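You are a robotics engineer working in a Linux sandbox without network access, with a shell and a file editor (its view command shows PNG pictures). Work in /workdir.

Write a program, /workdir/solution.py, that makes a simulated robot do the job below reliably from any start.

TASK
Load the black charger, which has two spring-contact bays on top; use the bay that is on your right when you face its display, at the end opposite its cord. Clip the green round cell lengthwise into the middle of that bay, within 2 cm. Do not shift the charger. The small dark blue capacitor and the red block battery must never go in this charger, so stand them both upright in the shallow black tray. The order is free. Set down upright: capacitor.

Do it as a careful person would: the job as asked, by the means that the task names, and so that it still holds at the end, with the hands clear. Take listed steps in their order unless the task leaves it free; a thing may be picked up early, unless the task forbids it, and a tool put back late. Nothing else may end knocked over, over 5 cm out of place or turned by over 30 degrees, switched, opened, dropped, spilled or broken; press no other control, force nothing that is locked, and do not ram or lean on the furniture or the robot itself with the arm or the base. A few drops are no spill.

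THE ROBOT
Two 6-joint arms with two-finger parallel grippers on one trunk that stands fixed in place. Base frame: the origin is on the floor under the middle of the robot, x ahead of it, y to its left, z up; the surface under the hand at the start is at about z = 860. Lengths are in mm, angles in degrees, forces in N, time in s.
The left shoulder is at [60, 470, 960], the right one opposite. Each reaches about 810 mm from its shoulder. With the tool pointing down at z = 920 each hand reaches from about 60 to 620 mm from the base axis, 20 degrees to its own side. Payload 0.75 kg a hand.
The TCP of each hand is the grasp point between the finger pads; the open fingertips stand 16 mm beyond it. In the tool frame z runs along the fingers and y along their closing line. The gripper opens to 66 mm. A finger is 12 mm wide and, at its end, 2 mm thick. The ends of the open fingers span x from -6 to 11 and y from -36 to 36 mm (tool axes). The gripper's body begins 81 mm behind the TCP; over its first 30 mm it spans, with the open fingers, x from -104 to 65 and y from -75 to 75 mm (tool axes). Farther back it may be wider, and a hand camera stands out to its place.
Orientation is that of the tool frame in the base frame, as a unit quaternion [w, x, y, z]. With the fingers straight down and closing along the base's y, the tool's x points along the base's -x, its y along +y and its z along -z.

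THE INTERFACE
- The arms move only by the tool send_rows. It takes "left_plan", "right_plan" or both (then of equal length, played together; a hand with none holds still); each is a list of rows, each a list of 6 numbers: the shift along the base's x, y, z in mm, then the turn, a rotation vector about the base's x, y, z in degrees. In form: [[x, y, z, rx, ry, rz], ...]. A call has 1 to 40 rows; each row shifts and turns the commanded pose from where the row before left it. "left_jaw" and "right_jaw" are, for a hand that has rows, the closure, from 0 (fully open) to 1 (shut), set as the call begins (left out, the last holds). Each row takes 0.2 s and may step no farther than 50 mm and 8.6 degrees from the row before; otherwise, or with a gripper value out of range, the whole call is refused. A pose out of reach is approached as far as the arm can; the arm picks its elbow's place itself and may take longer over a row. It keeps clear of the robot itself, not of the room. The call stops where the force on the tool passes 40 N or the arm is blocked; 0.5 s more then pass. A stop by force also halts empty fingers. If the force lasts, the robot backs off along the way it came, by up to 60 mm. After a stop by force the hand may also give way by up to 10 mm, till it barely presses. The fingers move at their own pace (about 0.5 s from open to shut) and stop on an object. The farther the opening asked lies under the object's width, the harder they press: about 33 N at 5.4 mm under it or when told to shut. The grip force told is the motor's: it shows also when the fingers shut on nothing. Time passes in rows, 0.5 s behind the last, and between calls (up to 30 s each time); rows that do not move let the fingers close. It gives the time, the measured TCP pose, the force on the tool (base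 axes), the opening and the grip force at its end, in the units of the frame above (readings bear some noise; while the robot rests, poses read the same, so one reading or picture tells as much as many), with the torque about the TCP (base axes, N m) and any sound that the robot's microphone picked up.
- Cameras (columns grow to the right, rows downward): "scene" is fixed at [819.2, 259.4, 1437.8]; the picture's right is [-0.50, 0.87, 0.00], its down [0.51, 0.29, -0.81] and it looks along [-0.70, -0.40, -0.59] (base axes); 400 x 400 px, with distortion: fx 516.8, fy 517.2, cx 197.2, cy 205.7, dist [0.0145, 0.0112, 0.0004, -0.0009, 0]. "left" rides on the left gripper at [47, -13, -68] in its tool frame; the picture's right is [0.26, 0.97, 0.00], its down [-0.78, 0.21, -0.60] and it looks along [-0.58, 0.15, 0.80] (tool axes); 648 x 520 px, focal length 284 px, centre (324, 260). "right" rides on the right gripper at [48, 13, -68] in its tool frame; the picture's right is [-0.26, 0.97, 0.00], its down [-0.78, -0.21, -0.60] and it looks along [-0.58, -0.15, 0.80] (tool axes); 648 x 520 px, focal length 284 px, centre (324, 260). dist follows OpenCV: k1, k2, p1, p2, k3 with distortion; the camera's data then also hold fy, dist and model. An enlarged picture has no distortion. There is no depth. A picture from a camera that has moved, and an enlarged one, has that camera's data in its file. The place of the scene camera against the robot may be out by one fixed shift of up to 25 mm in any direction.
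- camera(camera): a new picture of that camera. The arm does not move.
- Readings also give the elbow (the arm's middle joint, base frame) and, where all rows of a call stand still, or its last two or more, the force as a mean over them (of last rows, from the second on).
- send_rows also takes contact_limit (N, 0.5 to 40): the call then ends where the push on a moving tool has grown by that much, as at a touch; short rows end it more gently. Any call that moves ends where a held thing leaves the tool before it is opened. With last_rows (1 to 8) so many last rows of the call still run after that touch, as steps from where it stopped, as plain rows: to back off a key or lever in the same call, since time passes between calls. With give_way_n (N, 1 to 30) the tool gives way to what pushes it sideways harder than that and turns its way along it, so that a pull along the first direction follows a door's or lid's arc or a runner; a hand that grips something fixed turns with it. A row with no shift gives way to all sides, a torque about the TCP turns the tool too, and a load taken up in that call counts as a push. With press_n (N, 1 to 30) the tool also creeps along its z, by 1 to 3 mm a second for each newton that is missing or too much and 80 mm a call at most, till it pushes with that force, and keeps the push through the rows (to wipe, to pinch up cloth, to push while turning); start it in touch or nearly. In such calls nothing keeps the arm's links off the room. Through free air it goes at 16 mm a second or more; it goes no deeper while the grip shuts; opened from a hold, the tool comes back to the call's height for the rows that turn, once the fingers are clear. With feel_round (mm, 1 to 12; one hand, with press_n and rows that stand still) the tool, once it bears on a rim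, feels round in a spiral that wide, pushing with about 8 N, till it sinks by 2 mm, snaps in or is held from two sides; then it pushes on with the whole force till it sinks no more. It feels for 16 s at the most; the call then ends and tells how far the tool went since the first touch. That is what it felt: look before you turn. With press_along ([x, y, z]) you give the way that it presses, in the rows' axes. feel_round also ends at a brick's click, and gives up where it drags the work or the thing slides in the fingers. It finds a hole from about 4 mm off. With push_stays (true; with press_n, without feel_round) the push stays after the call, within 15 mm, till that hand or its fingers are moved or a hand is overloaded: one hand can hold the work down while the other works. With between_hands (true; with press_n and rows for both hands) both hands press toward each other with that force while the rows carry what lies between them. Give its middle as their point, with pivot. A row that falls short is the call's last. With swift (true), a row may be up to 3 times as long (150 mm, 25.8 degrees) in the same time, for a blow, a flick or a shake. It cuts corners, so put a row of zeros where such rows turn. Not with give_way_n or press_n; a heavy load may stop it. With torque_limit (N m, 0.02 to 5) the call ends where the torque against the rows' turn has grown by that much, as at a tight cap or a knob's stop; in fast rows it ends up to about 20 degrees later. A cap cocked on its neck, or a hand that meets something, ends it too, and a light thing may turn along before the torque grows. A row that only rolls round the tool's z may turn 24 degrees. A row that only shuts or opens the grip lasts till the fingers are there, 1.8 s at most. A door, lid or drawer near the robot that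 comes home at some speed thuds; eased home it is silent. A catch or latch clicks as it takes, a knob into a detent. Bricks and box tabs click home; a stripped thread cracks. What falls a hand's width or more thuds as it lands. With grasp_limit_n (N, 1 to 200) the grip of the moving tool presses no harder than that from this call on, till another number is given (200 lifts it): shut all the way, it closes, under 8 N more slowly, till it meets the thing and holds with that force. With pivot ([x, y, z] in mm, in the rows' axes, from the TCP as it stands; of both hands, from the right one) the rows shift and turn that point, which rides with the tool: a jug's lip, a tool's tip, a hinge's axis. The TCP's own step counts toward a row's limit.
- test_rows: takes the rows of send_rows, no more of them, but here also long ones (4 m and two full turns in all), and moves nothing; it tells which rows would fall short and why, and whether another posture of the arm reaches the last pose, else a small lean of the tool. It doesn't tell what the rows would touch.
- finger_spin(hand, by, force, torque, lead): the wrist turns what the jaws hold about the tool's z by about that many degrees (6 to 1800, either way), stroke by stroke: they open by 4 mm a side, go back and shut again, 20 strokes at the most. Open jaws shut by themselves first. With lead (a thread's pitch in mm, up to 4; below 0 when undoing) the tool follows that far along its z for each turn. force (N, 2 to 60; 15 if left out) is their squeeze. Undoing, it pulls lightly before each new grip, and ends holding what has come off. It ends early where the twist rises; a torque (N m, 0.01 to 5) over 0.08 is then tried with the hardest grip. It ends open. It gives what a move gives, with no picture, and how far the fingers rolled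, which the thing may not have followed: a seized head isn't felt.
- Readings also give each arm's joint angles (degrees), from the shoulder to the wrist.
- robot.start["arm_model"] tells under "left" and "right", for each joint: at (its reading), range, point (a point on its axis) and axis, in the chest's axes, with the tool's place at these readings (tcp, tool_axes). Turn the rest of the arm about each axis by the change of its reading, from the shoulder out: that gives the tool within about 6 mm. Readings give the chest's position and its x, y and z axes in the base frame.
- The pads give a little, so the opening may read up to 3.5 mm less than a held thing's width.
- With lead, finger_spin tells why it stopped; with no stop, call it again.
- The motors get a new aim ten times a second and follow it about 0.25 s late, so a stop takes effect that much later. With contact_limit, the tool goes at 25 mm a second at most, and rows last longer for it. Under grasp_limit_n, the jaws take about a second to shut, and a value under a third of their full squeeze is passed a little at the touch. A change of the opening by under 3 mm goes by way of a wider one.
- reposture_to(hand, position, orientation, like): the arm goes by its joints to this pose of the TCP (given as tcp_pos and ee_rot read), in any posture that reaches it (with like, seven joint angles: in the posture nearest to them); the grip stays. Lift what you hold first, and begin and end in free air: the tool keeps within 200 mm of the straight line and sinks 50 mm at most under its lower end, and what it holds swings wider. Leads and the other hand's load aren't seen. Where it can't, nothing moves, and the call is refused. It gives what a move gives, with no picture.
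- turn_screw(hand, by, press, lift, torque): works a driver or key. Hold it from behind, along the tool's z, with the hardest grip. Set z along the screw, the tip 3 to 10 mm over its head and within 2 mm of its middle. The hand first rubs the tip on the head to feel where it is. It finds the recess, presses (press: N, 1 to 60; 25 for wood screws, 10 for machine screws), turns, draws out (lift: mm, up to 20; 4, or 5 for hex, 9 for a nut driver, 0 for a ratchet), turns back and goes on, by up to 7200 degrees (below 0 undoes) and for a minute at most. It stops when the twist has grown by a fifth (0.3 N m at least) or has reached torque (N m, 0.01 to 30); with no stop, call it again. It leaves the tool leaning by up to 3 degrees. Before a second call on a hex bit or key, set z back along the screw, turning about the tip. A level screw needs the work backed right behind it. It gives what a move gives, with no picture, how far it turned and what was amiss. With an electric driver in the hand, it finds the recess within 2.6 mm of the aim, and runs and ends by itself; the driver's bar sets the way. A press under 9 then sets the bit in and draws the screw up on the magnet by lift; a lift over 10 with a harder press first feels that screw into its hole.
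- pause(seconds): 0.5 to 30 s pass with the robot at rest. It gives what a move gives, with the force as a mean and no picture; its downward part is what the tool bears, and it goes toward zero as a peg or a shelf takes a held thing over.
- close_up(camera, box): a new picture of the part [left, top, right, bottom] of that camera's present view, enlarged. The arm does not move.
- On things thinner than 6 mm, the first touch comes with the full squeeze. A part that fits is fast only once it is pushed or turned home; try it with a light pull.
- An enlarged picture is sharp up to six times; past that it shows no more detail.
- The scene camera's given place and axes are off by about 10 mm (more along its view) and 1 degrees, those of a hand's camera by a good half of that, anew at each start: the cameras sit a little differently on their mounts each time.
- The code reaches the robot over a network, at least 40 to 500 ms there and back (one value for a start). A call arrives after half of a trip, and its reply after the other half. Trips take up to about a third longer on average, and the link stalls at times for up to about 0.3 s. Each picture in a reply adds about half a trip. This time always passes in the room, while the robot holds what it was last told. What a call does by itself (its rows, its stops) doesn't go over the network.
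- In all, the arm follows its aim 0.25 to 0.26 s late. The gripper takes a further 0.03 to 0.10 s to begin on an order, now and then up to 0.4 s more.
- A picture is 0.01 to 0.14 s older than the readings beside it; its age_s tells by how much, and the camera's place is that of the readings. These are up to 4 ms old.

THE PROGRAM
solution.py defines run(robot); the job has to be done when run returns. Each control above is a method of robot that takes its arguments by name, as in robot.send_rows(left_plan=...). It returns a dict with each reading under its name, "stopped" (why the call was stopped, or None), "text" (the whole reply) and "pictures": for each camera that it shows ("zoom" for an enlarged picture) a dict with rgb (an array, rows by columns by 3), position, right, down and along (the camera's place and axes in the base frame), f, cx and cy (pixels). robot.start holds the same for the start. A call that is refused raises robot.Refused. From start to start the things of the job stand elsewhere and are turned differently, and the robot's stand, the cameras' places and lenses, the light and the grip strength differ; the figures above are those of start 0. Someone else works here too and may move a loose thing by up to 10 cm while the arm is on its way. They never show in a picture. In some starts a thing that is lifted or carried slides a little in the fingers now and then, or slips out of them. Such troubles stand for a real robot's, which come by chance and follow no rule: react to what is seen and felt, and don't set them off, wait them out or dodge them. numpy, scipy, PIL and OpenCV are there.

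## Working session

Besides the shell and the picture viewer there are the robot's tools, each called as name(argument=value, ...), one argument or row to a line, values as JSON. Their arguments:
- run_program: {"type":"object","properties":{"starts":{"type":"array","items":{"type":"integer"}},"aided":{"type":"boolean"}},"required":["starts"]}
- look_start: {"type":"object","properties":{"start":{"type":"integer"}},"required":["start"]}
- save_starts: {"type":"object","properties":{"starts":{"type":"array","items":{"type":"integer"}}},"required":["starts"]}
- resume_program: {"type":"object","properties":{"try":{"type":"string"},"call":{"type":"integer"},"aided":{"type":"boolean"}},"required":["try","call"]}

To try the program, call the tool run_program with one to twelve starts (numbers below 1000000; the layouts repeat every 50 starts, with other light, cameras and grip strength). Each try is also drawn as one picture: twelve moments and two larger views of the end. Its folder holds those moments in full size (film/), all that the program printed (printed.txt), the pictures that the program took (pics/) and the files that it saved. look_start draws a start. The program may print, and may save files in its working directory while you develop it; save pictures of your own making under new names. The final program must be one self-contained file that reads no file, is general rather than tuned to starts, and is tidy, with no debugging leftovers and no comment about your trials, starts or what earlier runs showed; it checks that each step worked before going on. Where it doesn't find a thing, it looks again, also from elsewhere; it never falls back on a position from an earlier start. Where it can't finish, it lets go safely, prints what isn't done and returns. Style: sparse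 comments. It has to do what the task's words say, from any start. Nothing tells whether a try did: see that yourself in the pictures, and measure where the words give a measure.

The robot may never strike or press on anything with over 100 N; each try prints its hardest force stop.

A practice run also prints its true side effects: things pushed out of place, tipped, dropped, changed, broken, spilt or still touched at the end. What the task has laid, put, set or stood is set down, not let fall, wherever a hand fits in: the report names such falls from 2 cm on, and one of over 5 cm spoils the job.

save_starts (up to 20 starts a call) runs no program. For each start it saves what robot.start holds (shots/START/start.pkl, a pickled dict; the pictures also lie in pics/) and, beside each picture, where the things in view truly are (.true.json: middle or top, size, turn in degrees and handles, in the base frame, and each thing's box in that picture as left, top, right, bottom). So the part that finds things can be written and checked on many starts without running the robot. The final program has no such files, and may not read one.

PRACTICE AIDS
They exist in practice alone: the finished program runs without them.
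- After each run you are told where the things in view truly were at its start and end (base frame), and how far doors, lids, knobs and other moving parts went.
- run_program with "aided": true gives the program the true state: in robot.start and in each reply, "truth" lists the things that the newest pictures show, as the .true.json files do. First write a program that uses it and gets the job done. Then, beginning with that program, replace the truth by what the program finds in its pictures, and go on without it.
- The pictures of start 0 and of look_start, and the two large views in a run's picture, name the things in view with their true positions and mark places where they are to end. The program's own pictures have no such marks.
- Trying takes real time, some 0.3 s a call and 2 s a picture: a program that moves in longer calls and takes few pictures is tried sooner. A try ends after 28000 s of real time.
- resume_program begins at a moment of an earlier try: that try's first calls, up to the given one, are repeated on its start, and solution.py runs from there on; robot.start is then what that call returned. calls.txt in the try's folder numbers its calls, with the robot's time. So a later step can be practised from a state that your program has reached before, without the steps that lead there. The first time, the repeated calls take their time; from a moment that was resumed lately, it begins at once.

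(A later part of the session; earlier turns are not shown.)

View /workdir/pics/show.png

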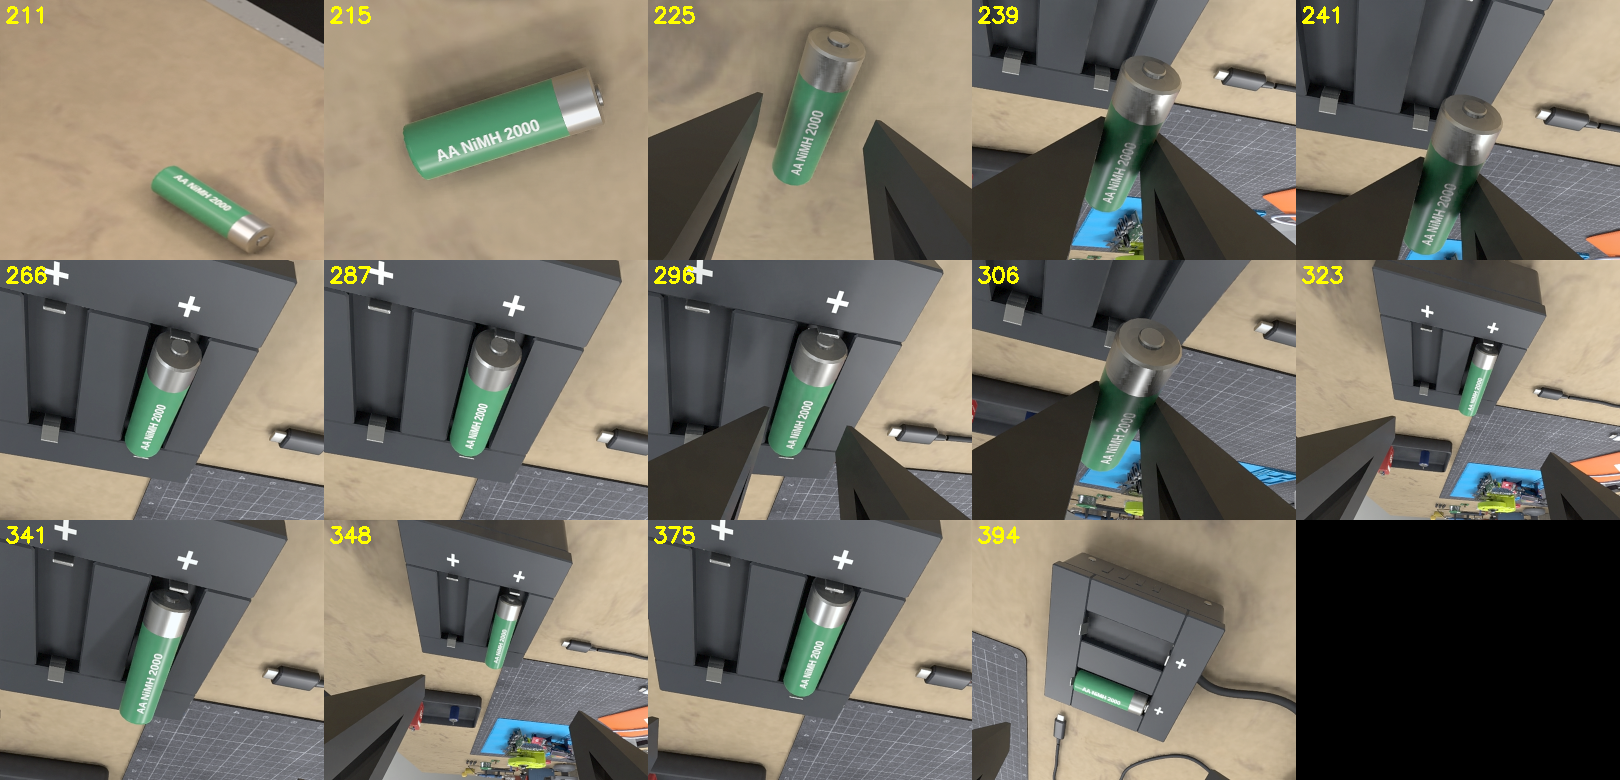

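View /workdir/runs/045_start61043/film.png

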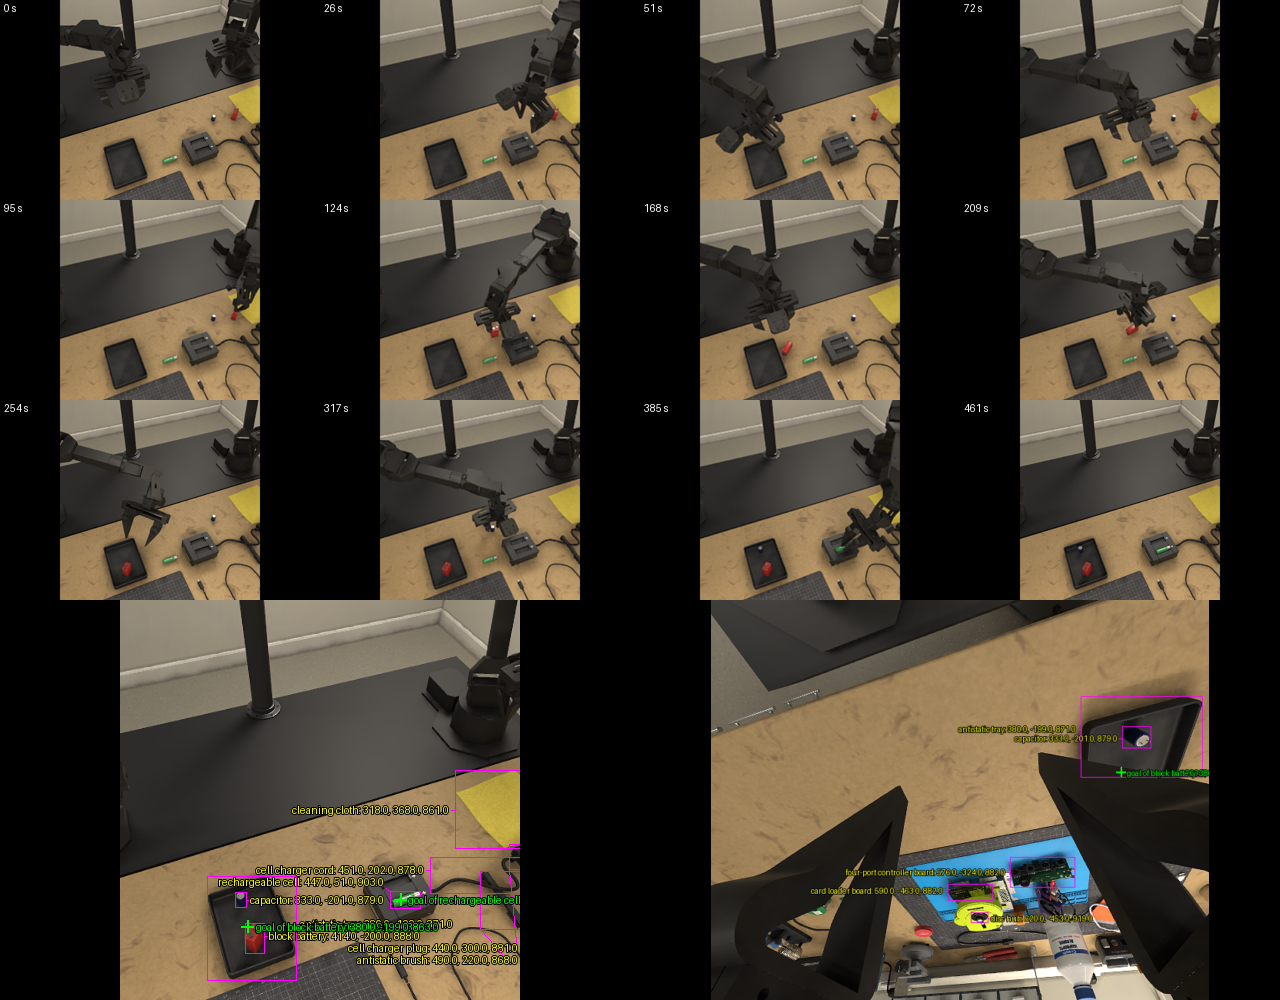

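run_program(
  starts=[70002,70103,70208,70312,70417,70521,70626,70729,70834,70939,71044,71148],
  aided=false,
)

```text
start 70002: the program ran to its end; ended at 321 s after 253 calls; force stops 0; side effects: none; picture: runs/046_start70002/film.png
truly, at the start (base frame, mm): rechargeable cell middle [272.0, -95.0, 867.0], turned 0.0 degrees; right charger bay top [448.0, 50.0, 896.0], turned 0.0 degrees; capacitor middle [343.0, 130.0, 875.0], turned -89.0 degrees; antistatic tray top [380.0, -200.0, 863.0], turned 0.0 degrees; block battery middle [295.0, 262.0, 884.0], turned -139.0 degrees; left contact spring middle [413.0, 25.0, 903.0], slid to -0.0 (shut 0.0, open 3.0); antistatic tray middle [380.0, -200.0, 871.0], turned 0.0 degrees; cell charger middle [430.0, 50.0, 883.0], turned 0.0 degrees; cell charger cord middle [451.0, 202.0, 878.0]; cell charger plug middle [440.0, 300.0, 881.0], turned 0.0 degrees; antistatic brush middle [490.0, 220.0, 868.0], turned 0.0 degrees; supply lead plug middle [538.0, 0.0, 863.0], turned -90.0 degrees; cleaning cloth middle [318.0, 368.0, 861.0]; four-port controller board middle [576.0, -324.0, 882.0], turned -90.0 degrees; blue audio board middle [535.0, 282.0, 865.0], turned -98.0 degrees; fan push switch middle [630.0, -291.0, 903.0], slid to -0.0 (shut 0.0, open 3.0)
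truly, at the end (base frame, mm): rechargeable cell middle [447.0, 51.0, 903.0], turned 0.0 degrees; right charger bay top [448.0, 50.0, 896.0], turned 0.0 degrees; capacitor middle [426.0, -200.0, 879.0], turned -87.0 degrees; antistatic tray top [380.0, -200.0, 863.0], turned 0.0 degrees; block battery middle [349.0, -200.0, 888.0], turned 180.0 degrees; cleaning cloth middle [318.0, 368.0, 861.0]; cell charger plug middle [440.0, 300.0, 881.0], turned 0.0 degrees; antistatic tray middle [380.0, -200.0, 871.0], turned 0.0 degrees; cell charger cord middle [451.0, 202.0, 878.0]; antistatic brush middle [490.0, 220.0, 868.0], turned 0.0 degrees; blue audio board middle [535.0, 282.0, 865.0], turned -98.0 degrees; four-port controller board middle [576.0, -324.0, 882.0], turned -90.0 degrees; card loader board middle [590.0, -463.0, 882.0], turned -88.0 degrees; disc hub middle [620.0, -453.0, 919.0], turned to -0.0 degrees (shut 0.0, open 360.0); ultrasonic bath power switch middle [617.0, 374.0, 891.0], turned to -12.0 degrees (shut -12.0, open 12.0); bath start button middle [620.0, 422.0, 892.0], slid to -0.0 (shut 0.0, open 2.0)
truly, parts that move: left contact spring slides from 0 (shut) to 3 (open) mm: -0 at the start, -0 to -0 on the way, -0 at the end; fan push switch slides from 0 (shut) to 3 (open) mm: -0 at the start, -0 to -0 on the way, -0 at the end; ultrasonic bath power switch turns from -12 (shut) to 12 (open) degrees: -12 at the start, -12 to -12 on the way, -12 at the end; bath start button slides from 0 (shut) to 2 (open) mm: -0 at the start, -0 to -0 on the way, -0 at the end; right contact spring slides from 0 (shut) to 3 (open) mm: -0 at the start, -0 to 1.3 on the way, 1.1 at the end; disc hub turns from 0 (shut) to 360 (open) degrees: -0 at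 the start, -0 to -0 on the way, -0 at the end; reset lever turns from 0 (shut) to 22 (open) degrees: -0 at the start, -0 to -0 on the way, -0 at the end
Done: the battery in the tray
Done: the capacitor in the tray
Done: the cell in the charger

start 70103: the program ran to its end; ended at 298 s after 251 calls; force stops 0; side effects: none; picture: runs/046_start70103/film.png
truly, at the start (base frame, mm): rechargeable cell middle [330.0, -194.0, 867.0], turned 0.0 degrees; right charger bay top [498.0, 0.0, 896.0], turned 0.0 degrees; capacitor middle [407.0, 81.0, 875.0], turned -173.0 degrees; antistatic tray top [430.0, -250.0, 863.0], turned 0.0 degrees; block battery middle [330.0, 209.0, 884.0], turned 96.0 degrees; cell charger middle [480.0, 0.0, 883.0], turned 0.0 degrees; antistatic tray middle [430.0, -250.0, 871.0], turned 0.0 degrees; cell charger cord middle [501.0, 152.0, 878.0]; cell charger plug middle [490.0, 250.0, 881.0], turned 0.0 degrees; antistatic brush middle [540.0, 170.0, 868.0], turned 0.0 degrees; cleaning cloth middle [368.0, 318.0, 861.0]; supply lead plug middle [588.0, -50.0, 863.0], turned -90.0 degrees; blue audio board middle [585.0, 232.0, 865.0], turned -98.0 degrees; supply lead middle [666.0, 49.0, 863.0]; four-port controller board middle [626.0, -374.0, 882.0], turned -90.0 degrees
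truly, at the end (base frame, mm): rechargeable cell middle [496.0, 1.0, 903.0], turned -1.0 degrees; right charger bay top [496.0, 0.0, 896.0], turned 0.0 degrees; capacitor middle [462.0, -250.0, 879.0], turned 161.0 degrees; antistatic tray top [432.0, -249.0, 863.0], turned 0.0 degrees; block battery middle [400.0, -249.0, 888.0], turned 106.0 degrees; cleaning cloth middle [368.0, 318.0, 861.0]; antistatic tray middle [432.0, -249.0, 871.0], turned 0.0 degrees; cell charger plug middle [490.0, 250.0, 881.0], turned 0.0 degrees; lab beaker middle [575.0, 390.0, 907.0], turned -90.0 degrees; jug of flux cleaner middle [555.0, 500.0, 923.0], turned 0.0 degrees; cell charger cord middle [501.0, 152.0, 878.0]; four-port controller board middle [626.0, -374.0, 882.0], turned -90.0 degrees; antistatic brush middle [540.0, 170.0, 868.0], turned 0.0 degrees; blue audio board middle [585.0, 232.0, 865.0], turned -98.0 degrees; left contact spring middle [461.0, -25.0, 903.0], slid to -0.0 (shut 0.0, open 3.0); card loader board middle [640.0, -513.0, 882.0], turned -88.0 degrees
truly, parts that move: ultrasonic bath power switch turns from -12 (shut) to 12 (open) degrees: -12 at the start, -12 to -12 on the way, -12 at the end; left contact spring slides from 0 (shut) to 3 (open) mm: -0 at the start, -0 to -0 on the way, -0 at the end; right contact spring slides from 0 (shut) to 3 (open) mm: -0 at the start, -0 to 1.2 on the way, 1.1 at the end; fan push switch slides from 0 (shut) to 3 (open) mm: -0 at the start, -0 to -0 on the way, -0 at the end; disc hub turns from 0 (shut) to 360 (open) degrees: -0 at the start, -0 to -0 on the way, -0 at the end; fan rotor turns from 0 (shut) to 360 (open) degrees: 0 at the start, 0 to 0 on the way, 0 at the end; reset lever turns from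 0 (shut) to 22 (open) degrees: -0 at the start, -0 to -0 on the way, -0 at the end; voltage dial turns from 0 (shut) to 240 (open) degrees: 0 at the start, 0 to 0 on the way, 0 at the end
the right hand was stopped: stopped in row 12 (right hand): the held thing left the tool; the commanded pose is now the measured one
Done: the battery in the tray
Done: the capacitor in the tray
Done: the cell in the charger

start 70208: the program ran to its end; ended at 310 s after 300 calls; force stops 0; side effects: none; picture: runs/046_start70208/film.png
truly, at the start (base frame, mm): rechargeable cell middle [337.0, 51.0, 867.0], turned 0.0 degrees; right charger bay top [448.0, 50.0, 896.0], turned 0.0 degrees; capacitor middle [221.0, 134.0, 875.0], turned 25.0 degrees; antistatic tray top [380.0, -200.0, 863.0], turned 0.0 degrees; block battery middle [272.0, 215.0, 884.0], turned 150.0 degrees; left contact spring middle [413.0, 25.0, 903.0], slid to -0.0 (shut 0.0, open 3.0); right contact spring middle [448.0, 25.0, 903.0], slid to -0.0 (shut 0.0, open 3.0); antistatic tray middle [380.0, -200.0, 871.0], turned 0.0 degrees; cell charger middle [430.0, 50.0, 883.0], turned 0.0 degrees; cell charger cord middle [451.0, 202.0, 878.0]; cell charger plug middle [440.0, 300.0, 881.0], turned 0.0 degrees; supply lead plug middle [538.0, 0.0, 863.0], turned -90.0 degrees; antistatic brush middle [490.0, 220.0, 868.0], turned 0.0 degrees; cleaning cloth middle [318.0, 368.0, 861.0]; blue audio board middle [535.0, 282.0, 865.0], turned -98.0 degrees; four-port controller board middle [576.0, -324.0, 882.0], turned -90.0 degrees
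truly, at the end (base frame, mm): rechargeable cell middle [448.0, 51.0, 903.0], turned 0.0 degrees; right charger bay top [448.0, 50.0, 896.0], turned 0.0 degrees; capacitor middle [427.0, -197.0, 879.0], turned 12.0 degrees; antistatic tray top [380.0, -200.0, 863.0], turned 0.0 degrees; block battery middle [349.0, -199.0, 888.0], turned 150.0 degrees; cleaning cloth middle [318.0, 368.0, 861.0]; cell charger plug middle [440.0, 300.0, 881.0], turned 0.0 degrees; antistatic tray middle [380.0, -200.0, 871.0], turned 0.0 degrees; cell charger cord middle [451.0, 202.0, 878.0]; antistatic brush middle [490.0, 220.0, 868.0], turned 0.0 degrees; four-port controller board middle [576.0, -324.0, 882.0], turned -90.0 degrees; reset lever middle [570.0, -271.0, 894.0], turned to -0.0 degrees (shut 0.0, open 22.0); card loader board middle [590.0, -463.0, 882.0], turned -88.0 degrees; ultrasonic bath power switch middle [617.0, 374.0, 891.0], turned to -12.0 degrees (shut -12.0, open 12.0); disc hub middle [620.0, -453.0, 919.0], turned to -0.0 degrees (shut 0.0, open 360.0); bath start button middle [620.0, 422.0, 892.0], slid to -0.0 (shut 0.0, open 2.0)
truly, parts that move: left contact spring slides from 0 (shut) to 3 (open) mm: -0 at the start, -0 to -0 on the way, -0 at the end; right contact spring slides from 0 (shut) to 3 (open) mm: -0 at the start, -0 to 1.5 on the way, 1.1 at the end; ultrasonic bath power switch turns from -12 (shut) to 12 (open) degrees: -12 at the start, -12 to -12 on the way, -12 at the end; fan push switch slides from 0 (shut) to 3 (open) mm: -0 at the start, -0 to -0 on the way, -0 at the end; disc hub turns from 0 (shut) to 360 (open) degrees: -0 at the start, -0 to -0 on the way, -0 at the end; bath start button slides from 0 (shut) to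 2 (open) mm: -0 at the start, -0 to -0 on the way, -0 at the end; reset lever turns from 0 (shut) to 22 (open) degrees: -0 at the start, -0 to -0 on the way, -0 at the end; fan rotor turns from 0 (shut) to 360 (open) degrees: 0 at the start, 0 to 0 on the way, 0 at the end
Done: the battery in the tray
Done: the capacitor in the tray
Done: the cell in the charger

start 70312: the program ran to its end; ended at 287 s after 252 calls; force stops 0; side effects: none; picture: runs/046_start70312/film.png
truly, at the start (base frame, mm): rechargeable cell middle [262.0, -145.0, 867.0], turned 0.0 degrees; right charger bay top [448.0, 0.0, 896.0], turned 0.0 degrees; capacitor middle [436.0, 113.0, 875.0], turned 14.0 degrees; antistatic tray top [380.0, -250.0, 863.0], turned 0.0 degrees; block battery middle [443.0, 302.0, 884.0], turned -24.0 degrees; antistatic tray middle [380.0, -250.0, 871.0], turned 0.0 degrees; cell charger middle [430.0, 0.0, 883.0], turned 0.0 degrees; cell charger cord middle [458.0, 154.0, 876.0]; cell charger plug middle [440.0, 250.0, 881.0], turned 0.0 degrees; antistatic brush middle [490.0, 170.0, 868.0], turned 0.0 degrees; cleaning cloth middle [318.0, 318.0, 861.0]; blue audio board middle [535.0, 232.0, 865.0], turned -98.0 degrees; supply lead plug middle [538.0, -50.0, 863.0], turned -90.0 degrees; four-port controller board middle [576.0, -374.0, 882.0], turned -90.0 degrees; supply lead middle [616.0, 49.0, 863.0]; fan push switch middle [630.0, -341.0, 903.0], slid to -0.0 (shut 0.0, open 3.0)
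truly, at the end (base frame, mm): rechargeable cell middle [447.0, 1.0, 903.0], turned 0.0 degrees; right charger bay top [448.0, 1.0, 896.0], turned 0.0 degrees; capacitor middle [426.0, -248.0, 879.0], turned 14.0 degrees; antistatic tray top [380.0, -250.0, 863.0], turned 0.0 degrees; block battery middle [349.0, -250.0, 888.0], turned -16.0 degrees; cleaning cloth middle [318.0, 318.0, 861.0]; antistatic tray middle [380.0, -250.0, 871.0], turned 0.0 degrees; cell charger plug middle [440.0, 250.0, 881.0], turned 0.0 degrees; lab beaker middle [525.0, 390.0, 907.0], turned -90.0 degrees; jug of flux cleaner middle [505.0, 500.0, 923.0], turned 0.0 degrees; cell charger cord middle [458.0, 154.0, 876.0]; four-port controller board middle [576.0, -374.0, 882.0], turned -90.0 degrees; antistatic brush middle [490.0, 170.0, 868.0], turned 0.0 degrees; blue audio board middle [535.0, 232.0, 865.0], turned -98.0 degrees; bath start button middle [620.0, 372.0, 892.0], slid to -0.0 (shut 0.0, open 2.0); ultrasonic bath power switch middle [617.0, 324.0, 891.0], turned to -12.0 degrees (shut -12.0, open 12.0)
truly, parts that move: fan push switch slides from 0 (shut) to 3 (open) mm: -0 at the start, -0 to -0 on the way, -0 at the end; ultrasonic bath power switch turns from -12 (shut) to 12 (open) degrees: -12 at the start, -12 to -12 on the way, -12 at the end; left contact spring slides from 0 (shut) to 3 (open) mm: -0 at the start, -0 to -0 on the way, -0 at the end; right contact spring slides from 0 (shut) to 3 (open) mm: -0 at the start, -0 to 1.2 on the way, 1.1 at the end; disc hub turns from 0 (shut) to 360 (open) degrees: -0 at the start, -0 to -0 on the way, -0 at the end; fan rotor turns from 0 (shut) to 360 (open) degrees: 0 at the start, 0 to 0 on the way,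 0 at the end; bath start button slides from 0 (shut) to 2 (open) mm: -0 at the start, -0 to -0 on the way, -0 at the end; reset lever turns from 0 (shut) to 22 (open) degrees: -0 at the start, -0 to -0 on the way, -0 at the end
Done: the battery in the tray
Done: the capacitor in the tray
Done: the cell in the charger

start 70417: the program ran to its end; ended at 314 s after 270 calls; force stops 0; side effects: none; picture: runs/046_start70417/film.png
truly, at the start (base frame, mm): rechargeable cell middle [309.0, -16.0, 867.0], turned 0.0 degrees; right charger bay top [448.0, 50.0, 896.0], turned 0.0 degrees; capacitor middle [389.0, 139.0, 875.0], turned 65.0 degrees; antistatic tray top [380.0, -200.0, 863.0], turned 0.0 degrees; block battery middle [404.0, 222.0, 884.0], turned -36.0 degrees; cell charger middle [430.0, 50.0, 883.0], turned 0.0 degrees; cell charger cord middle [451.0, 202.0, 878.0]; antistatic tray middle [380.0, -200.0, 871.0], turned 0.0 degrees; cell charger plug middle [440.0, 300.0, 881.0], turned 0.0 degrees; antistatic brush middle [490.0, 220.0, 868.0], turned 0.0 degrees; cleaning cloth middle [318.0, 368.0, 861.0]; blue audio board middle [535.0, 282.0, 865.0], turned -98.0 degrees; supply lead plug middle [538.0, 0.0, 863.0], turned -90.0 degrees; supply lead middle [616.0, 99.0, 863.0]; lab beaker middle [525.0, 440.0, 907.0], turned -90.0 degrees; ultrasonic bath power switch middle [617.0, 374.0, 891.0], turned to -12.0 degrees (shut -12.0, open 12.0)
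truly, at the end (base frame, mm): rechargeable cell middle [447.0, 51.0, 903.0], turned 1.0 degrees; right charger bay top [448.0, 51.0, 896.0], turned 0.0 degrees; capacitor middle [425.0, -199.0, 879.0], turned 71.0 degrees; antistatic tray top [380.0, -200.0, 863.0], turned 0.0 degrees; block battery middle [349.0, -200.0, 888.0], turned -31.0 degrees; cleaning cloth middle [318.0, 368.0, 861.0]; cell charger plug middle [440.0, 300.0, 881.0], turned 0.0 degrees; antistatic tray middle [380.0, -200.0, 871.0], turned 0.0 degrees; cell charger cord middle [451.0, 202.0, 878.0]; antistatic brush middle [490.0, 220.0, 868.0], turned 0.0 degrees; four-port controller board middle [576.0, -324.0, 882.0], turned -90.0 degrees; card loader board middle [590.0, -463.0, 882.0], turned -88.0 degrees; ultrasonic bath power switch middle [617.0, 374.0, 891.0], turned to -12.0 degrees (shut -12.0, open 12.0); bath start button middle [620.0, 422.0, 892.0], slid to -0.0 (shut 0.0, open 2.0); disc hub middle [620.0, -453.0, 919.0], turned to -0.0 degrees (shut 0.0, open 360.0); cell charger middle [430.0, 51.0, 883.0], turned 0.0 degrees
truly, parts that move: ultrasonic bath power switch turns from -12 (shut) to 12 (open) degrees: -12 at the start, -12 to -12 on the way, -12 at the end; fan push switch slides from 0 (shut) to 3 (open) mm: -0 at the start, -0 to -0 on the way, -0 at the end; voltage dial turns from 0 (shut) to 240 (open) degrees: 0 at the start, 0 to 0 on the way, 0 at the end; left contact spring slides from 0 (shut) to 3 (open) mm: -0 at the start, -0 to -0 on the way, -0 at the end; right contact spring slides from 0 (shut) to 3 (open) mm: -0 at the start, -0 to 1.1 on the way, 1.1 at the end; disc hub turns from 0 (shut) to 360 (open) degrees: -0 at the start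, -0 to -0 on the way, -0 at the end; bench supply power switch turns from -12 (shut) to 12 (open) degrees: -12 at the start, -12 to -12 on the way, -12 at the end; reset lever turns from 0 (shut) to 22 (open) degrees: -0 at the start, -0 to -0 on the way, -0 at the end
Done: the battery in the tray
Done: the capacitor in the tray
Done: the cell in the charger

start 70521: the program ran to its end; ended at 242 s after 240 calls; force stops 0; side effects: none; picture: runs/046_start70521/film.png
truly, at the start (base frame, mm): rechargeable cell middle [309.0, -126.0, 867.0], turned 0.0 degrees; right charger bay top [448.0, 0.0, 896.0], turned 0.0 degrees; capacitor middle [315.0, 98.0, 875.0], turned -95.0 degrees; antistatic tray top [380.0, -250.0, 863.0], turned 0.0 degrees; block battery middle [397.0, 154.0, 884.0], turned -73.0 degrees; antistatic tray middle [380.0, -250.0, 871.0], turned 0.0 degrees; left contact spring middle [413.0, -25.0, 903.0], slid to -0.0 (shut 0.0, open 3.0); cell charger middle [430.0, 0.0, 883.0], turned 0.0 degrees; right contact spring middle [448.0, -25.0, 903.0], slid to -0.0 (shut 0.0, open 3.0); cell charger cord middle [451.0, 152.0, 878.0]; cell charger plug middle [440.0, 250.0, 881.0], turned 0.0 degrees; antistatic brush middle [490.0, 170.0, 868.0], turned 0.0 degrees; cleaning cloth middle [318.0, 318.0, 861.0]; four-port controller board middle [576.0, -374.0, 882.0], turned -90.0 degrees; supply lead plug middle [538.0, -50.0, 863.0], turned -90.0 degrees; fan push switch middle [630.0, -341.0, 903.0], slid to -0.0 (shut 0.0, open 3.0)
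truly, at the end (base frame, mm): rechargeable cell middle [446.0, 1.0, 903.0], turned 0.0 degrees; right charger bay top [447.0, 0.0, 896.0], turned 0.0 degrees; capacitor middle [426.0, -250.0, 879.0], turned -179.0 degrees; antistatic tray top [380.0, -250.0, 863.0], turned 0.0 degrees; block battery middle [349.0, -250.0, 888.0], turned 0.0 degrees; cleaning cloth middle [318.0, 318.0, 861.0]; antistatic tray middle [380.0, -250.0, 871.0], turned 0.0 degrees; cell charger cord middle [451.0, 152.0, 878.0]; four-port controller board middle [576.0, -374.0, 882.0], turned -90.0 degrees; antistatic brush middle [490.0, 170.0, 868.0], turned 0.0 degrees; card loader board middle [590.0, -513.0, 882.0], turned -88.0 degrees; fan push switch middle [630.0, -341.0, 903.0], slid to -0.0 (shut 0.0, open 3.0); disc hub middle [620.0, -503.0, 919.0], turned to -0.0 degrees (shut 0.0, open 360.0); left contact spring middle [412.0, -25.0, 903.0], slid to -0.0 (shut 0.0, open 3.0); printed fan bracket middle [650.0, -351.0, 890.0], turned -94.0 degrees; silicone soldering mat middle [614.0, -447.0, 864.0], turned -89.0 degrees
truly, parts that move: left contact spring slides from 0 (shut) to 3 (open) mm: -0 at the start, -0 to -0 on the way, -0 at the end; right contact spring slides from 0 (shut) to 3 (open) mm: -0 at the start, -0 to 1.2 on the way, 1.2 at the end; fan push switch slides from 0 (shut) to 3 (open) mm: -0 at the start, -0 to -0 on the way, -0 at the end; ultrasonic bath power switch turns from -12 (shut) to 12 (open) degrees: -12 at the start, -12 to -12 on the way, -12 at the end; disc hub turns from 0 (shut) to 360 (open) degrees: -0 at the start, -0 to -0 on the way, -0 at the end; fan rotor turns from 0 (shut) to 360 (open) degrees: 0 at the start, 0 to 0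 on the way, 0 at the end; reset lever turns from 0 (shut) to 22 (open) degrees: -0 at the start, -0 to -0 on the way, -0 at the end; bath start button slides from 0 (shut) to 2 (open) mm: -0 at the start, -0 to -0 on the way, -0 at the end
Done: the battery in the tray
Done: the capacitor in the tray
Done: the cell in the charger

start 70626: the program ran to its end; ended at 378 s after 252 calls; force stops 0; side effects: none; picture: runs/046_start70626/film.png
truly, at the start (base frame, mm): rechargeable cell middle [335.0, 50.0, 867.0], turned 0.0 degrees; right charger bay top [448.0, 50.0, 896.0], turned 0.0 degrees; capacitor middle [438.0, 179.0, 875.0], turned 53.0 degrees; antistatic tray top [380.0, -200.0, 863.0], turned 0.0 degrees; block battery middle [328.0, 202.0, 884.0], turned -153.0 degrees; cell charger cord middle [457.0, 203.0, 877.0]; antistatic tray middle [380.0, -200.0, 871.0], turned 0.0 degrees; cell charger middle [430.0, 50.0, 883.0], turned 0.0 degrees; cell charger plug middle [440.0, 300.0, 881.0], turned 0.0 degrees; antistatic brush middle [490.0, 220.0, 868.0], turned 0.0 degrees; cleaning cloth middle [318.0, 368.0, 861.0]; blue audio board middle [535.0, 282.0, 865.0], turned -98.0 degrees; supply lead plug middle [538.0, 0.0, 863.0], turned -90.0 degrees; supply lead middle [616.0, 99.0, 863.0]; lab beaker middle [525.0, 440.0, 907.0], turned -90.0 degrees; ultrasonic bath power switch middle [617.0, 374.0, 891.0], turned to -12.0 degrees (shut -12.0, open 12.0)
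truly, at the end (base frame, mm): rechargeable cell middle [447.0, 50.0, 903.0], turned 0.0 degrees; right charger bay top [448.0, 50.0, 896.0], turned 0.0 degrees; capacitor middle [424.0, -199.0, 879.0], turned 48.0 degrees; antistatic tray top [380.0, -200.0, 863.0], turned 0.0 degrees; block battery middle [347.0, -198.0, 888.0], turned -150.0 degrees; cleaning cloth middle [318.0, 368.0, 861.0]; cell charger plug middle [440.0, 300.0, 881.0], turned 0.0 degrees; antistatic tray middle [380.0, -200.0, 871.0], turned 0.0 degrees; cell charger cord middle [457.0, 203.0, 877.0]; antistatic brush middle [490.0, 220.0, 868.0], turned 0.0 degrees; blue audio board middle [535.0, 282.0, 865.0], turned -98.0 degrees; four-port controller board middle [576.0, -324.0, 882.0], turned -90.0 degrees; card loader board middle [590.0, -463.0, 882.0], turned -88.0 degrees; disc hub middle [620.0, -453.0, 919.0], turned to -0.0 degrees (shut 0.0, open 360.0); ultrasonic bath power switch middle [617.0, 374.0, 891.0], turned to -12.0 degrees (shut -12.0, open 12.0); bath start button middle [620.0, 422.0, 892.0], slid to -0.0 (shut 0.0, open 2.0)
truly, parts that move: ultrasonic bath power switch turns from -12 (shut) to 12 (open) degrees: -12 at the start, -12 to -12 on the way, -12 at the end; left contact spring slides from 0 (shut) to 3 (open) mm: -0 at the start, -0 to -0 on the way, -0 at the end; right contact spring slides from 0 (shut) to 3 (open) mm: -0 at the start, -0 to 1.1 on the way, 1.1 at the end; disc hub turns from 0 (shut) to 360 (open) degrees: -0 at the start, -0 to -0 on the way, -0 at the end; fan push switch slides from 0 (shut) to 3 (open) mm: -0 at the start, -0 to -0 on the way, -0 at the end; bath lid turns from 0 (shut) to 105 (open) degrees: -0 at the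 start, -0 to -0 on the way, -0 at the end; fan rotor turns from 0 (shut) to 360 (open) degrees: 0 at the start, 0 to 0 on the way, 0 at the end; output button slides from 0 (shut) to 2 (open) mm: -0 at the start, -0 to -0 on the way, -0 at the end
Done: the battery in the tray
Done: the capacitor in the tray
Done: the cell in the charger

start 70729: the program ran to its end; ended at 306 s after 253 calls; force stops 0; side effects: none; picture: runs/046_start70729/film.png
truly, at the start (base frame, mm): rechargeable cell middle [409.0, -27.0, 867.0], turned 0.0 degrees; right charger bay top [498.0, 0.0, 896.0], turned 0.0 degrees; capacitor middle [444.0, 92.0, 875.0], turned 164.0 degrees; antistatic tray top [430.0, -250.0, 863.0], turned 0.0 degrees; block battery middle [403.0, 224.0, 884.0], turned 179.0 degrees; cell charger cord middle [501.0, 152.0, 878.0]; antistatic tray middle [430.0, -250.0, 871.0], turned 0.0 degrees; cell charger middle [480.0, 0.0, 883.0], turned 0.0 degrees; cleaning cloth middle [368.0, 318.0, 861.0]; cell charger plug middle [490.0, 250.0, 881.0], turned 0.0 degrees; antistatic brush middle [540.0, 170.0, 868.0], turned 0.0 degrees; blue audio board middle [585.0, 232.0, 865.0], turned -98.0 degrees; supply lead plug middle [588.0, -50.0, 863.0], turned -90.0 degrees
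truly, at the end (base frame, mm): rechargeable cell middle [496.0, 2.0, 903.0], turned 1.0 degrees; right charger bay top [498.0, 1.0, 896.0], turned 1.0 degrees; capacitor middle [474.0, -248.0, 879.0], turned 166.0 degrees; antistatic tray top [430.0, -250.0, 863.0], turned 0.0 degrees; block battery middle [400.0, -249.0, 888.0], turned 180.0 degrees; cleaning cloth middle [368.0, 318.0, 861.0]; antistatic tray middle [430.0, -250.0, 871.0], turned 0.0 degrees; cell charger cord middle [501.0, 153.0, 878.0]; antistatic brush middle [540.0, 170.0, 868.0], turned 0.0 degrees; four-port controller board middle [626.0, -374.0, 882.0], turned -90.0 degrees; left contact spring middle [463.0, -24.0, 903.0], slid to -0.0 (shut 0.0, open 3.0); card loader board middle [640.0, -513.0, 882.0], turned -88.0 degrees
truly, parts that move: bath start button slides from 0 (shut) to 2 (open) mm: -0 at the start, -0 to -0 on the way, -0 at the end; ultrasonic bath power switch turns from -12 (shut) to 12 (open) degrees: -12 at the start, -12 to -12 on the way, -12 at the end; voltage dial turns from 0 (shut) to 240 (open) degrees: 0 at the start, 0 to 0 on the way, 0 at the end; left contact spring slides from 0 (shut) to 3 (open) mm: -0 at the start, -0 to -0 on the way, -0 at the end; right contact spring slides from 0 (shut) to 3 (open) mm: -0 at the start, -0 to 1.6 on the way, 1.1 at the end; fan push switch slides from 0 (shut) to 3 (open) mm: -0 at the start, -0 to -0 on the way, -0 at the end; disc hub turns from 0 (shut) to 360 (open) degrees: -0 at the start, -0 to -0 on the way, -0 at the end; fan rotor turns from 0 (shut) to 360 (open) degrees: 0 at the start, 0 to 0 on the way, 0 at the end
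Done: the battery in the tray
Done: the capacitor in the tray
Done: the cell in the charger

start 70834: the program ran to its end; ended at 291 s after 220 calls; force stops 0; side effects: none; picture: runs/046_start70834/film.png
truly, at the start (base frame, mm): rechargeable cell middle [412.0, 88.0, 867.0], turned 0.0 degrees; right charger bay top [498.0, 100.0, 896.0], turned 0.0 degrees; capacitor middle [406.0, 144.0, 875.0], turned -114.0 degrees; antistatic tray top [430.0, -150.0, 863.0], turned 0.0 degrees; block battery middle [406.0, 257.0, 884.0], turned 47.0 degrees; left contact spring middle [463.0, 75.0, 903.0], slid to -0.0 (shut 0.0, open 3.0); cell charger middle [480.0, 100.0, 883.0], turned 0.0 degrees; antistatic tray middle [430.0, -150.0, 871.0], turned 0.0 degrees; cell charger cord middle [501.0, 252.0, 878.0]; cell charger plug middle [490.0, 350.0, 881.0], turned 0.0 degrees; antistatic brush middle [540.0, 270.0, 868.0], turned 0.0 degrees; cleaning cloth middle [368.0, 418.0, 861.0]; supply lead plug middle [588.0, 50.0, 863.0], turned -90.0 degrees; blue audio board middle [585.0, 332.0, 865.0], turned -98.0 degrees; supply lead middle [666.0, 149.0, 863.0]; four-port controller board middle [626.0, -274.0, 882.0], turned -90.0 degrees
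truly, at the end (base frame, mm): rechargeable cell middle [497.0, 101.0, 903.0], turned 0.0 degrees; right charger bay top [498.0, 100.0, 896.0], turned 0.0 degrees; capacitor middle [475.0, -149.0, 879.0], turned -162.0 degrees; antistatic tray top [430.0, -150.0, 863.0], turned 0.0 degrees; block battery middle [396.0, -152.0, 888.0], turned -60.0 degrees; cleaning cloth middle [368.0, 418.0, 861.0]; cell charger plug middle [490.0, 350.0, 881.0], turned 0.0 degrees; cell charger cord middle [501.0, 252.0, 878.0]; antistatic tray middle [430.0, -150.0, 871.0], turned 0.0 degrees; antistatic brush middle [540.0, 270.0, 868.0], turned 0.0 degrees; cell charger middle [480.0, 100.0, 883.0], turned 0.0 degrees; left contact spring middle [463.0, 75.0, 903.0], slid to -0.0 (shut 0.0, open 3.0); right contact spring middle [498.0, 74.0, 903.0], slid to 1.1 (shut 0.0, open 3.0); four-port controller board middle [626.0, -274.0, 882.0], turned -90.0 degrees; card loader board middle [640.0, -413.0, 882.0], turned -88.0 degrees; ultrasonic bath power switch middle [667.0, 424.0, 891.0], turned to -12.0 degrees (shut -12.0, open 12.0)
truly, parts that move: left contact spring slides from 0 (shut) to 3 (open) mm: -0 at the start, -0 to -0 on the way, -0 at the end; voltage dial turns from 0 (shut) to 240 (open) degrees: 0 at the start, 0 to 0 on the way, 0 at the end; right contact spring slides from 0 (shut) to 3 (open) mm: -0 at the start, -0 to 1.1 on the way, 1.1 at the end; disc hub turns from 0 (shut) to 360 (open) degrees: -0 at the start, -0 to -0 on the way, -0 at the end; fan push switch slides from 0 (shut) to 3 (open) mm: -0 at the start, -0 to -0 on the way, -0 at the end; reset lever turns from 0 (shut) to 22 (open) degrees: -0 at the start, -0 to -0 on the way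, -0 at the end; ultrasonic bath power switch turns from -12 (shut) to 12 (open) degrees: -12 at the start, -12 to -12 on the way, -12 at the end; fan rotor turns from 0 (shut) to 360 (open) degrees: 0 at the start, 0 to 0 on the way, 0 at the end
Done: the battery in the tray
Done: the capacitor in the tray
Done: the cell in the charger

start 70939: the program ran to its end; ended at 322 s after 235 calls; force stops 0; side effects: none; picture: runs/046_start70939/film.png
truly, at the start (base frame, mm): rechargeable cell middle [249.0, -20.0, 867.0], turned 0.0 degrees; right charger bay top [448.0, 100.0, 896.0], turned 0.0 degrees; capacitor middle [351.0, 119.0, 875.0], turned 80.0 degrees; antistatic tray top [380.0, -150.0, 863.0], turned 0.0 degrees; block battery middle [427.0, 417.0, 884.0], turned -118.0 degrees; antistatic tray middle [380.0, -150.0, 871.0], turned 0.0 degrees; cell charger middle [430.0, 100.0, 883.0], turned 0.0 degrees; cell charger cord middle [451.0, 252.0, 878.0]; cell charger plug middle [440.0, 350.0, 881.0], turned 0.0 degrees; antistatic brush middle [490.0, 270.0, 868.0], turned 0.0 degrees; cleaning cloth middle [318.0, 418.0, 861.0]; supply lead plug middle [538.0, 50.0, 863.0], turned -90.0 degrees; blue audio board middle [535.0, 332.0, 865.0], turned -98.0 degrees; supply lead middle [616.0, 149.0, 863.0]; four-port controller board middle [576.0, -274.0, 882.0], turned -90.0 degrees; fan push switch middle [630.0, -241.0, 903.0], slid to -0.0 (shut 0.0, open 3.0)
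truly, at the end (base frame, mm): rechargeable cell middle [447.0, 100.0, 903.0], turned 0.0 degrees; right charger bay top [448.0, 99.0, 896.0], turned 0.0 degrees; capacitor middle [412.0, -148.0, 879.0], turned 122.0 degrees; antistatic tray top [380.0, -150.0, 863.0], turned 0.0 degrees; block battery middle [348.0, -150.0, 888.0], turned -1.0 degrees; cleaning cloth middle [318.0, 418.0, 861.0]; cell charger plug middle [440.0, 350.0, 881.0], turned 0.0 degrees; cell charger cord middle [451.0, 252.0, 878.0]; antistatic tray middle [380.0, -150.0, 871.0], turned 0.0 degrees; antistatic brush middle [490.0, 270.0, 868.0], turned 0.0 degrees; lab beaker middle [525.0, 490.0, 907.0], turned -90.0 degrees; blue audio board middle [535.0, 332.0, 865.0], turned -98.0 degrees; four-port controller board middle [576.0, -274.0, 882.0], turned -90.0 degrees; cell charger middle [431.0, 99.0, 883.0], turned 0.0 degrees; jug of flux cleaner middle [505.0, 600.0, 923.0], turned 0.0 degrees; left contact spring middle [413.0, 74.0, 903.0], slid to -0.0 (shut 0.0, open 3.0)
truly, parts that move: fan push switch slides from 0 (shut) to 3 (open) mm: -0 at the start, -0 to -0 on the way, -0 at the end; disc hub turns from 0 (shut) to 360 (open) degrees: -0 at the start, -0 to -0 on the way, -0 at the end; left contact spring slides from 0 (shut) to 3 (open) mm: -0 at the start, -0 to -0 on the way, -0 at the end; right contact spring slides from 0 (shut) to 3 (open) mm: -0 at the start, -0 to 1.1 on the way, 1.1 at the end; bath start button slides from 0 (shut) to 2 (open) mm: -0 at the start, -0 to -0 on the way, -0 at the end; ultrasonic bath power switch turns from -12 (shut) to 12 (open) degrees: -12 at the start, -12 to -12 on the way, -12 at the end; bath lid turns from 0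 (shut) to 105 (open) degrees: -0 at the start, -0 to -0 on the way, -0 at the end; reset lever turns from 0 (shut) to 22 (open) degrees: -0 at the start, -0 to -0 on the way, -0 at the end
Done: the battery in the tray
Done: the capacitor in the tray
Done: the cell in the charger

start 71044: the program ran to its end; ended at 248 s after 231 calls; force stops 0; side effects: none; picture: runs/046_start71044/film.png
truly, at the start (base frame, mm): rechargeable cell middle [356.0, 25.0, 867.0], turned 0.0 degrees; right charger bay top [448.0, 50.0, 896.0], turned 0.0 degrees; capacitor middle [252.0, 89.0, 875.0], turned 172.0 degrees; antistatic tray top [380.0, -200.0, 863.0], turned 0.0 degrees; block battery middle [435.0, 353.0, 884.0], turned 146.0 degrees; cell charger cord middle [451.0, 202.0, 878.0]; cell charger middle [430.0, 50.0, 883.0], turned 0.0 degrees; antistatic tray middle [380.0, -200.0, 871.0], turned 0.0 degrees; cell charger plug middle [440.0, 300.0, 881.0], turned 0.0 degrees; antistatic brush middle [490.0, 220.0, 868.0], turned 0.0 degrees; cleaning cloth middle [318.0, 368.0, 861.0]; blue audio board middle [535.0, 282.0, 865.0], turned -98.0 degrees; supply lead plug middle [538.0, 0.0, 863.0], turned -90.0 degrees; supply lead middle [616.0, 99.0, 863.0]; lab beaker middle [525.0, 440.0, 907.0], turned -90.0 degrees; ultrasonic bath power switch middle [617.0, 374.0, 891.0], turned to -12.0 degrees (shut -12.0, open 12.0)
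truly, at the end (base frame, mm): rechargeable cell middle [448.0, 51.0, 903.0], turned 1.0 degrees; right charger bay top [447.0, 51.0, 896.0], turned 1.0 degrees; capacitor middle [412.0, -200.0, 879.0], turned -156.0 degrees; antistatic tray top [380.0, -200.0, 863.0], turned 0.0 degrees; block battery middle [348.0, -199.0, 888.0], turned 179.0 degrees; cleaning cloth middle [318.0, 368.0, 861.0]; cell charger plug middle [411.0, 297.0, 881.0], turned 12.0 degrees; antistatic tray middle [380.0, -200.0, 871.0], turned 0.0 degrees; cell charger cord middle [439.0, 205.0, 878.0]; lab beaker middle [525.0, 440.0, 907.0], turned -90.0 degrees; antistatic brush middle [489.0, 223.0, 868.0], turned -2.0 degrees; jug of flux cleaner middle [506.0, 550.0, 923.0], turned 0.0 degrees; blue audio board middle [535.0, 282.0, 865.0], turned -98.0 degrees; four-port controller board middle [576.0, -324.0, 882.0], turned -90.0 degrees; card loader board middle [590.0, -463.0, 882.0], turned -88.0 degrees; ultrasonic bath power switch middle [617.0, 374.0, 891.0], turned to -12.0 degrees (shut -12.0, open 12.0)
truly, parts that move: ultrasonic bath power switch turns from -12 (shut) to 12 (open) degrees: -12 at the start, -12 to -12 on the way, -12 at the end; left contact spring slides from 0 (shut) to 3 (open) mm: -0 at the start, -0 to -0 on the way, -0 at the end; right contact spring slides from 0 (shut) to 3 (open) mm: -0 at the start, -0 to 1.2 on the way, 1.2 at the end; bath lid turns from 0 (shut) to 105 (open) degrees: -0 at the start, -0 to -0 on the way, -0 at the end; bath start button slides from 0 (shut) to 2 (open) mm: -0 at the start, -0 to -0 on the way, -0 at the end; disc hub turns from 0 (shut) to 360 (open) degrees: -0 at the start, -0 to -0 on the way, -0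 at the end; fan push switch slides from 0 (shut) to 3 (open) mm: -0 at the start, -0 to -0 on the way, -0 at the end; fan rotor turns from 0 (shut) to 360 (open) degrees: 0 at the start, 0 to 0 on the way, 0 at the end
Done: the battery in the tray
Done: the capacitor in the tray
Done: the cell in the charger

start 71148: the program ran to its end; ended at 312 s after 268 calls; force stops 0; side effects: none; picture: runs/046_start71148/film.png
truly, at the start (base frame, mm): rechargeable cell middle [412.0, -101.0, 867.0], turned 0.0 degrees; right charger bay top [498.0, 0.0, 896.0], turned 0.0 degrees; capacitor middle [420.0, 95.0, 875.0], turned -130.0 degrees; antistatic tray top [430.0, -250.0, 863.0], turned 0.0 degrees; block battery middle [404.0, 213.0, 884.0], turned -37.0 degrees; antistatic tray middle [430.0, -250.0, 871.0], turned 0.0 degrees; cell charger middle [480.0, 0.0, 883.0], turned 0.0 degrees; cell charger cord middle [501.0, 152.0, 878.0]; cleaning cloth middle [368.0, 318.0, 861.0]; cell charger plug middle [490.0, 250.0, 881.0], turned 0.0 degrees; antistatic brush middle [540.0, 170.0, 868.0], turned 0.0 degrees; supply lead plug middle [588.0, -50.0, 863.0], turned -90.0 degrees; blue audio board middle [585.0, 232.0, 865.0], turned -98.0 degrees; four-port controller board middle [626.0, -374.0, 882.0], turned -90.0 degrees; fan push switch middle [680.0, -341.0, 903.0], slid to -0.0 (shut 0.0, open 3.0); lab beaker middle [575.0, 390.0, 907.0], turned -90.0 degrees
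truly, at the end (base frame, mm): rechargeable cell middle [497.0, 3.0, 903.0], turned 2.0 degrees; right charger bay top [498.0, 3.0, 896.0], turned 1.0 degrees; capacitor middle [475.0, -250.0, 879.0], turned -138.0 degrees; antistatic tray top [430.0, -250.0, 863.0], turned 0.0 degrees; block battery middle [397.0, -249.0, 888.0], turned -150.0 degrees; cleaning cloth middle [368.0, 318.0, 861.0]; antistatic tray middle [430.0, -250.0, 871.0], turned 0.0 degrees; cell charger plug middle [490.0, 250.0, 881.0], turned 0.0 degrees; cell charger cord middle [501.0, 154.0, 878.0]; four-port controller board middle [626.0, -374.0, 882.0], turned -90.0 degrees; antistatic brush middle [540.0, 171.0, 868.0], turned -1.0 degrees; blue audio board middle [585.0, 232.0, 865.0], turned -98.0 degrees; left contact spring middle [464.0, -23.0, 903.0], slid to -0.0 (shut 0.0, open 3.0); card loader board middle [640.0, -513.0, 882.0], turned -88.0 degrees
truly, parts that move: fan push switch slides from 0 (shut) to 3 (open) mm: -0 at the start, -0 to -0 on the way, -0 at the end; bath start button slides from 0 (shut) to 2 (open) mm: -0 at the start, -0 to -0 on the way, -0 at the end; ultrasonic bath power switch turns from -12 (shut) to 12 (open) degrees: -12 at the start, -12 to -12 on the way, -12 at the end; left contact spring slides from 0 (shut) to 3 (open) mm: -0 at the start, -0 to -0 on the way, -0 at the end; right contact spring slides from 0 (shut) to 3 (open) mm: -0 at the start, -0 to 1.2 on the way, 1.2 at the end; disc hub turns from 0 (shut) to 360 (open) degrees: -0 at the start, -0 to -0 on the way, -0 at the end; fan rotor turns from 0 (shut) to 360 (open) degrees: 0 at the start, 0 to 0 on the way, 0 at the end; voltage dial turns from 0 (shut) to 240 (open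) degrees: 0 at the start, 0 to 0 on the way, 0 at the end
Done: the battery in the tray
Done: the capacitor in the tray
Done: the cell in the charger
```

```bash
cd /workdir; md5sum solution.py; cat src/*.py | md5sum; ls runs | tail -30; ls runs/046_start71044 runs/046_start71044/film; cat runs/046_start71044/printed.txt
```

```text
50710149a8127c18c5ebc83382885a0e  solution.py
50710149a8127c18c5ebc83382885a0e  -
043_start50838
043_start50941
043_start51046
043_start51149
044_start50627
044_start51046
045_start60001
045_start60104
045_start60207
045_start60311
045_start60415
045_start60519
045_start60624
045_start60727
045_start60831
045_start60937
045_start61043
045_start61146
046_start70002
046_start70103
046_start70208
046_start70312
046_start70417
046_start70521
046_start70626
046_start70729
046_start70834
046_start70939
046_start71044
046_start71148
runs/046_start71044:
calls.txt
film
film.png
pics
printed.txt
solution.py

runs/046_start71044/film:
00_0s.png
01_15s.png
02_31s.png
03_48s.png
04_61s.png
05_76s.png
06_104s.png
07_123s.png
08_146s.png
09_178s.png
10_212s.png
11_248s.png
Done: the battery in the tray
Done: the capacitor in the tray
Done: the cell in the charger
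```

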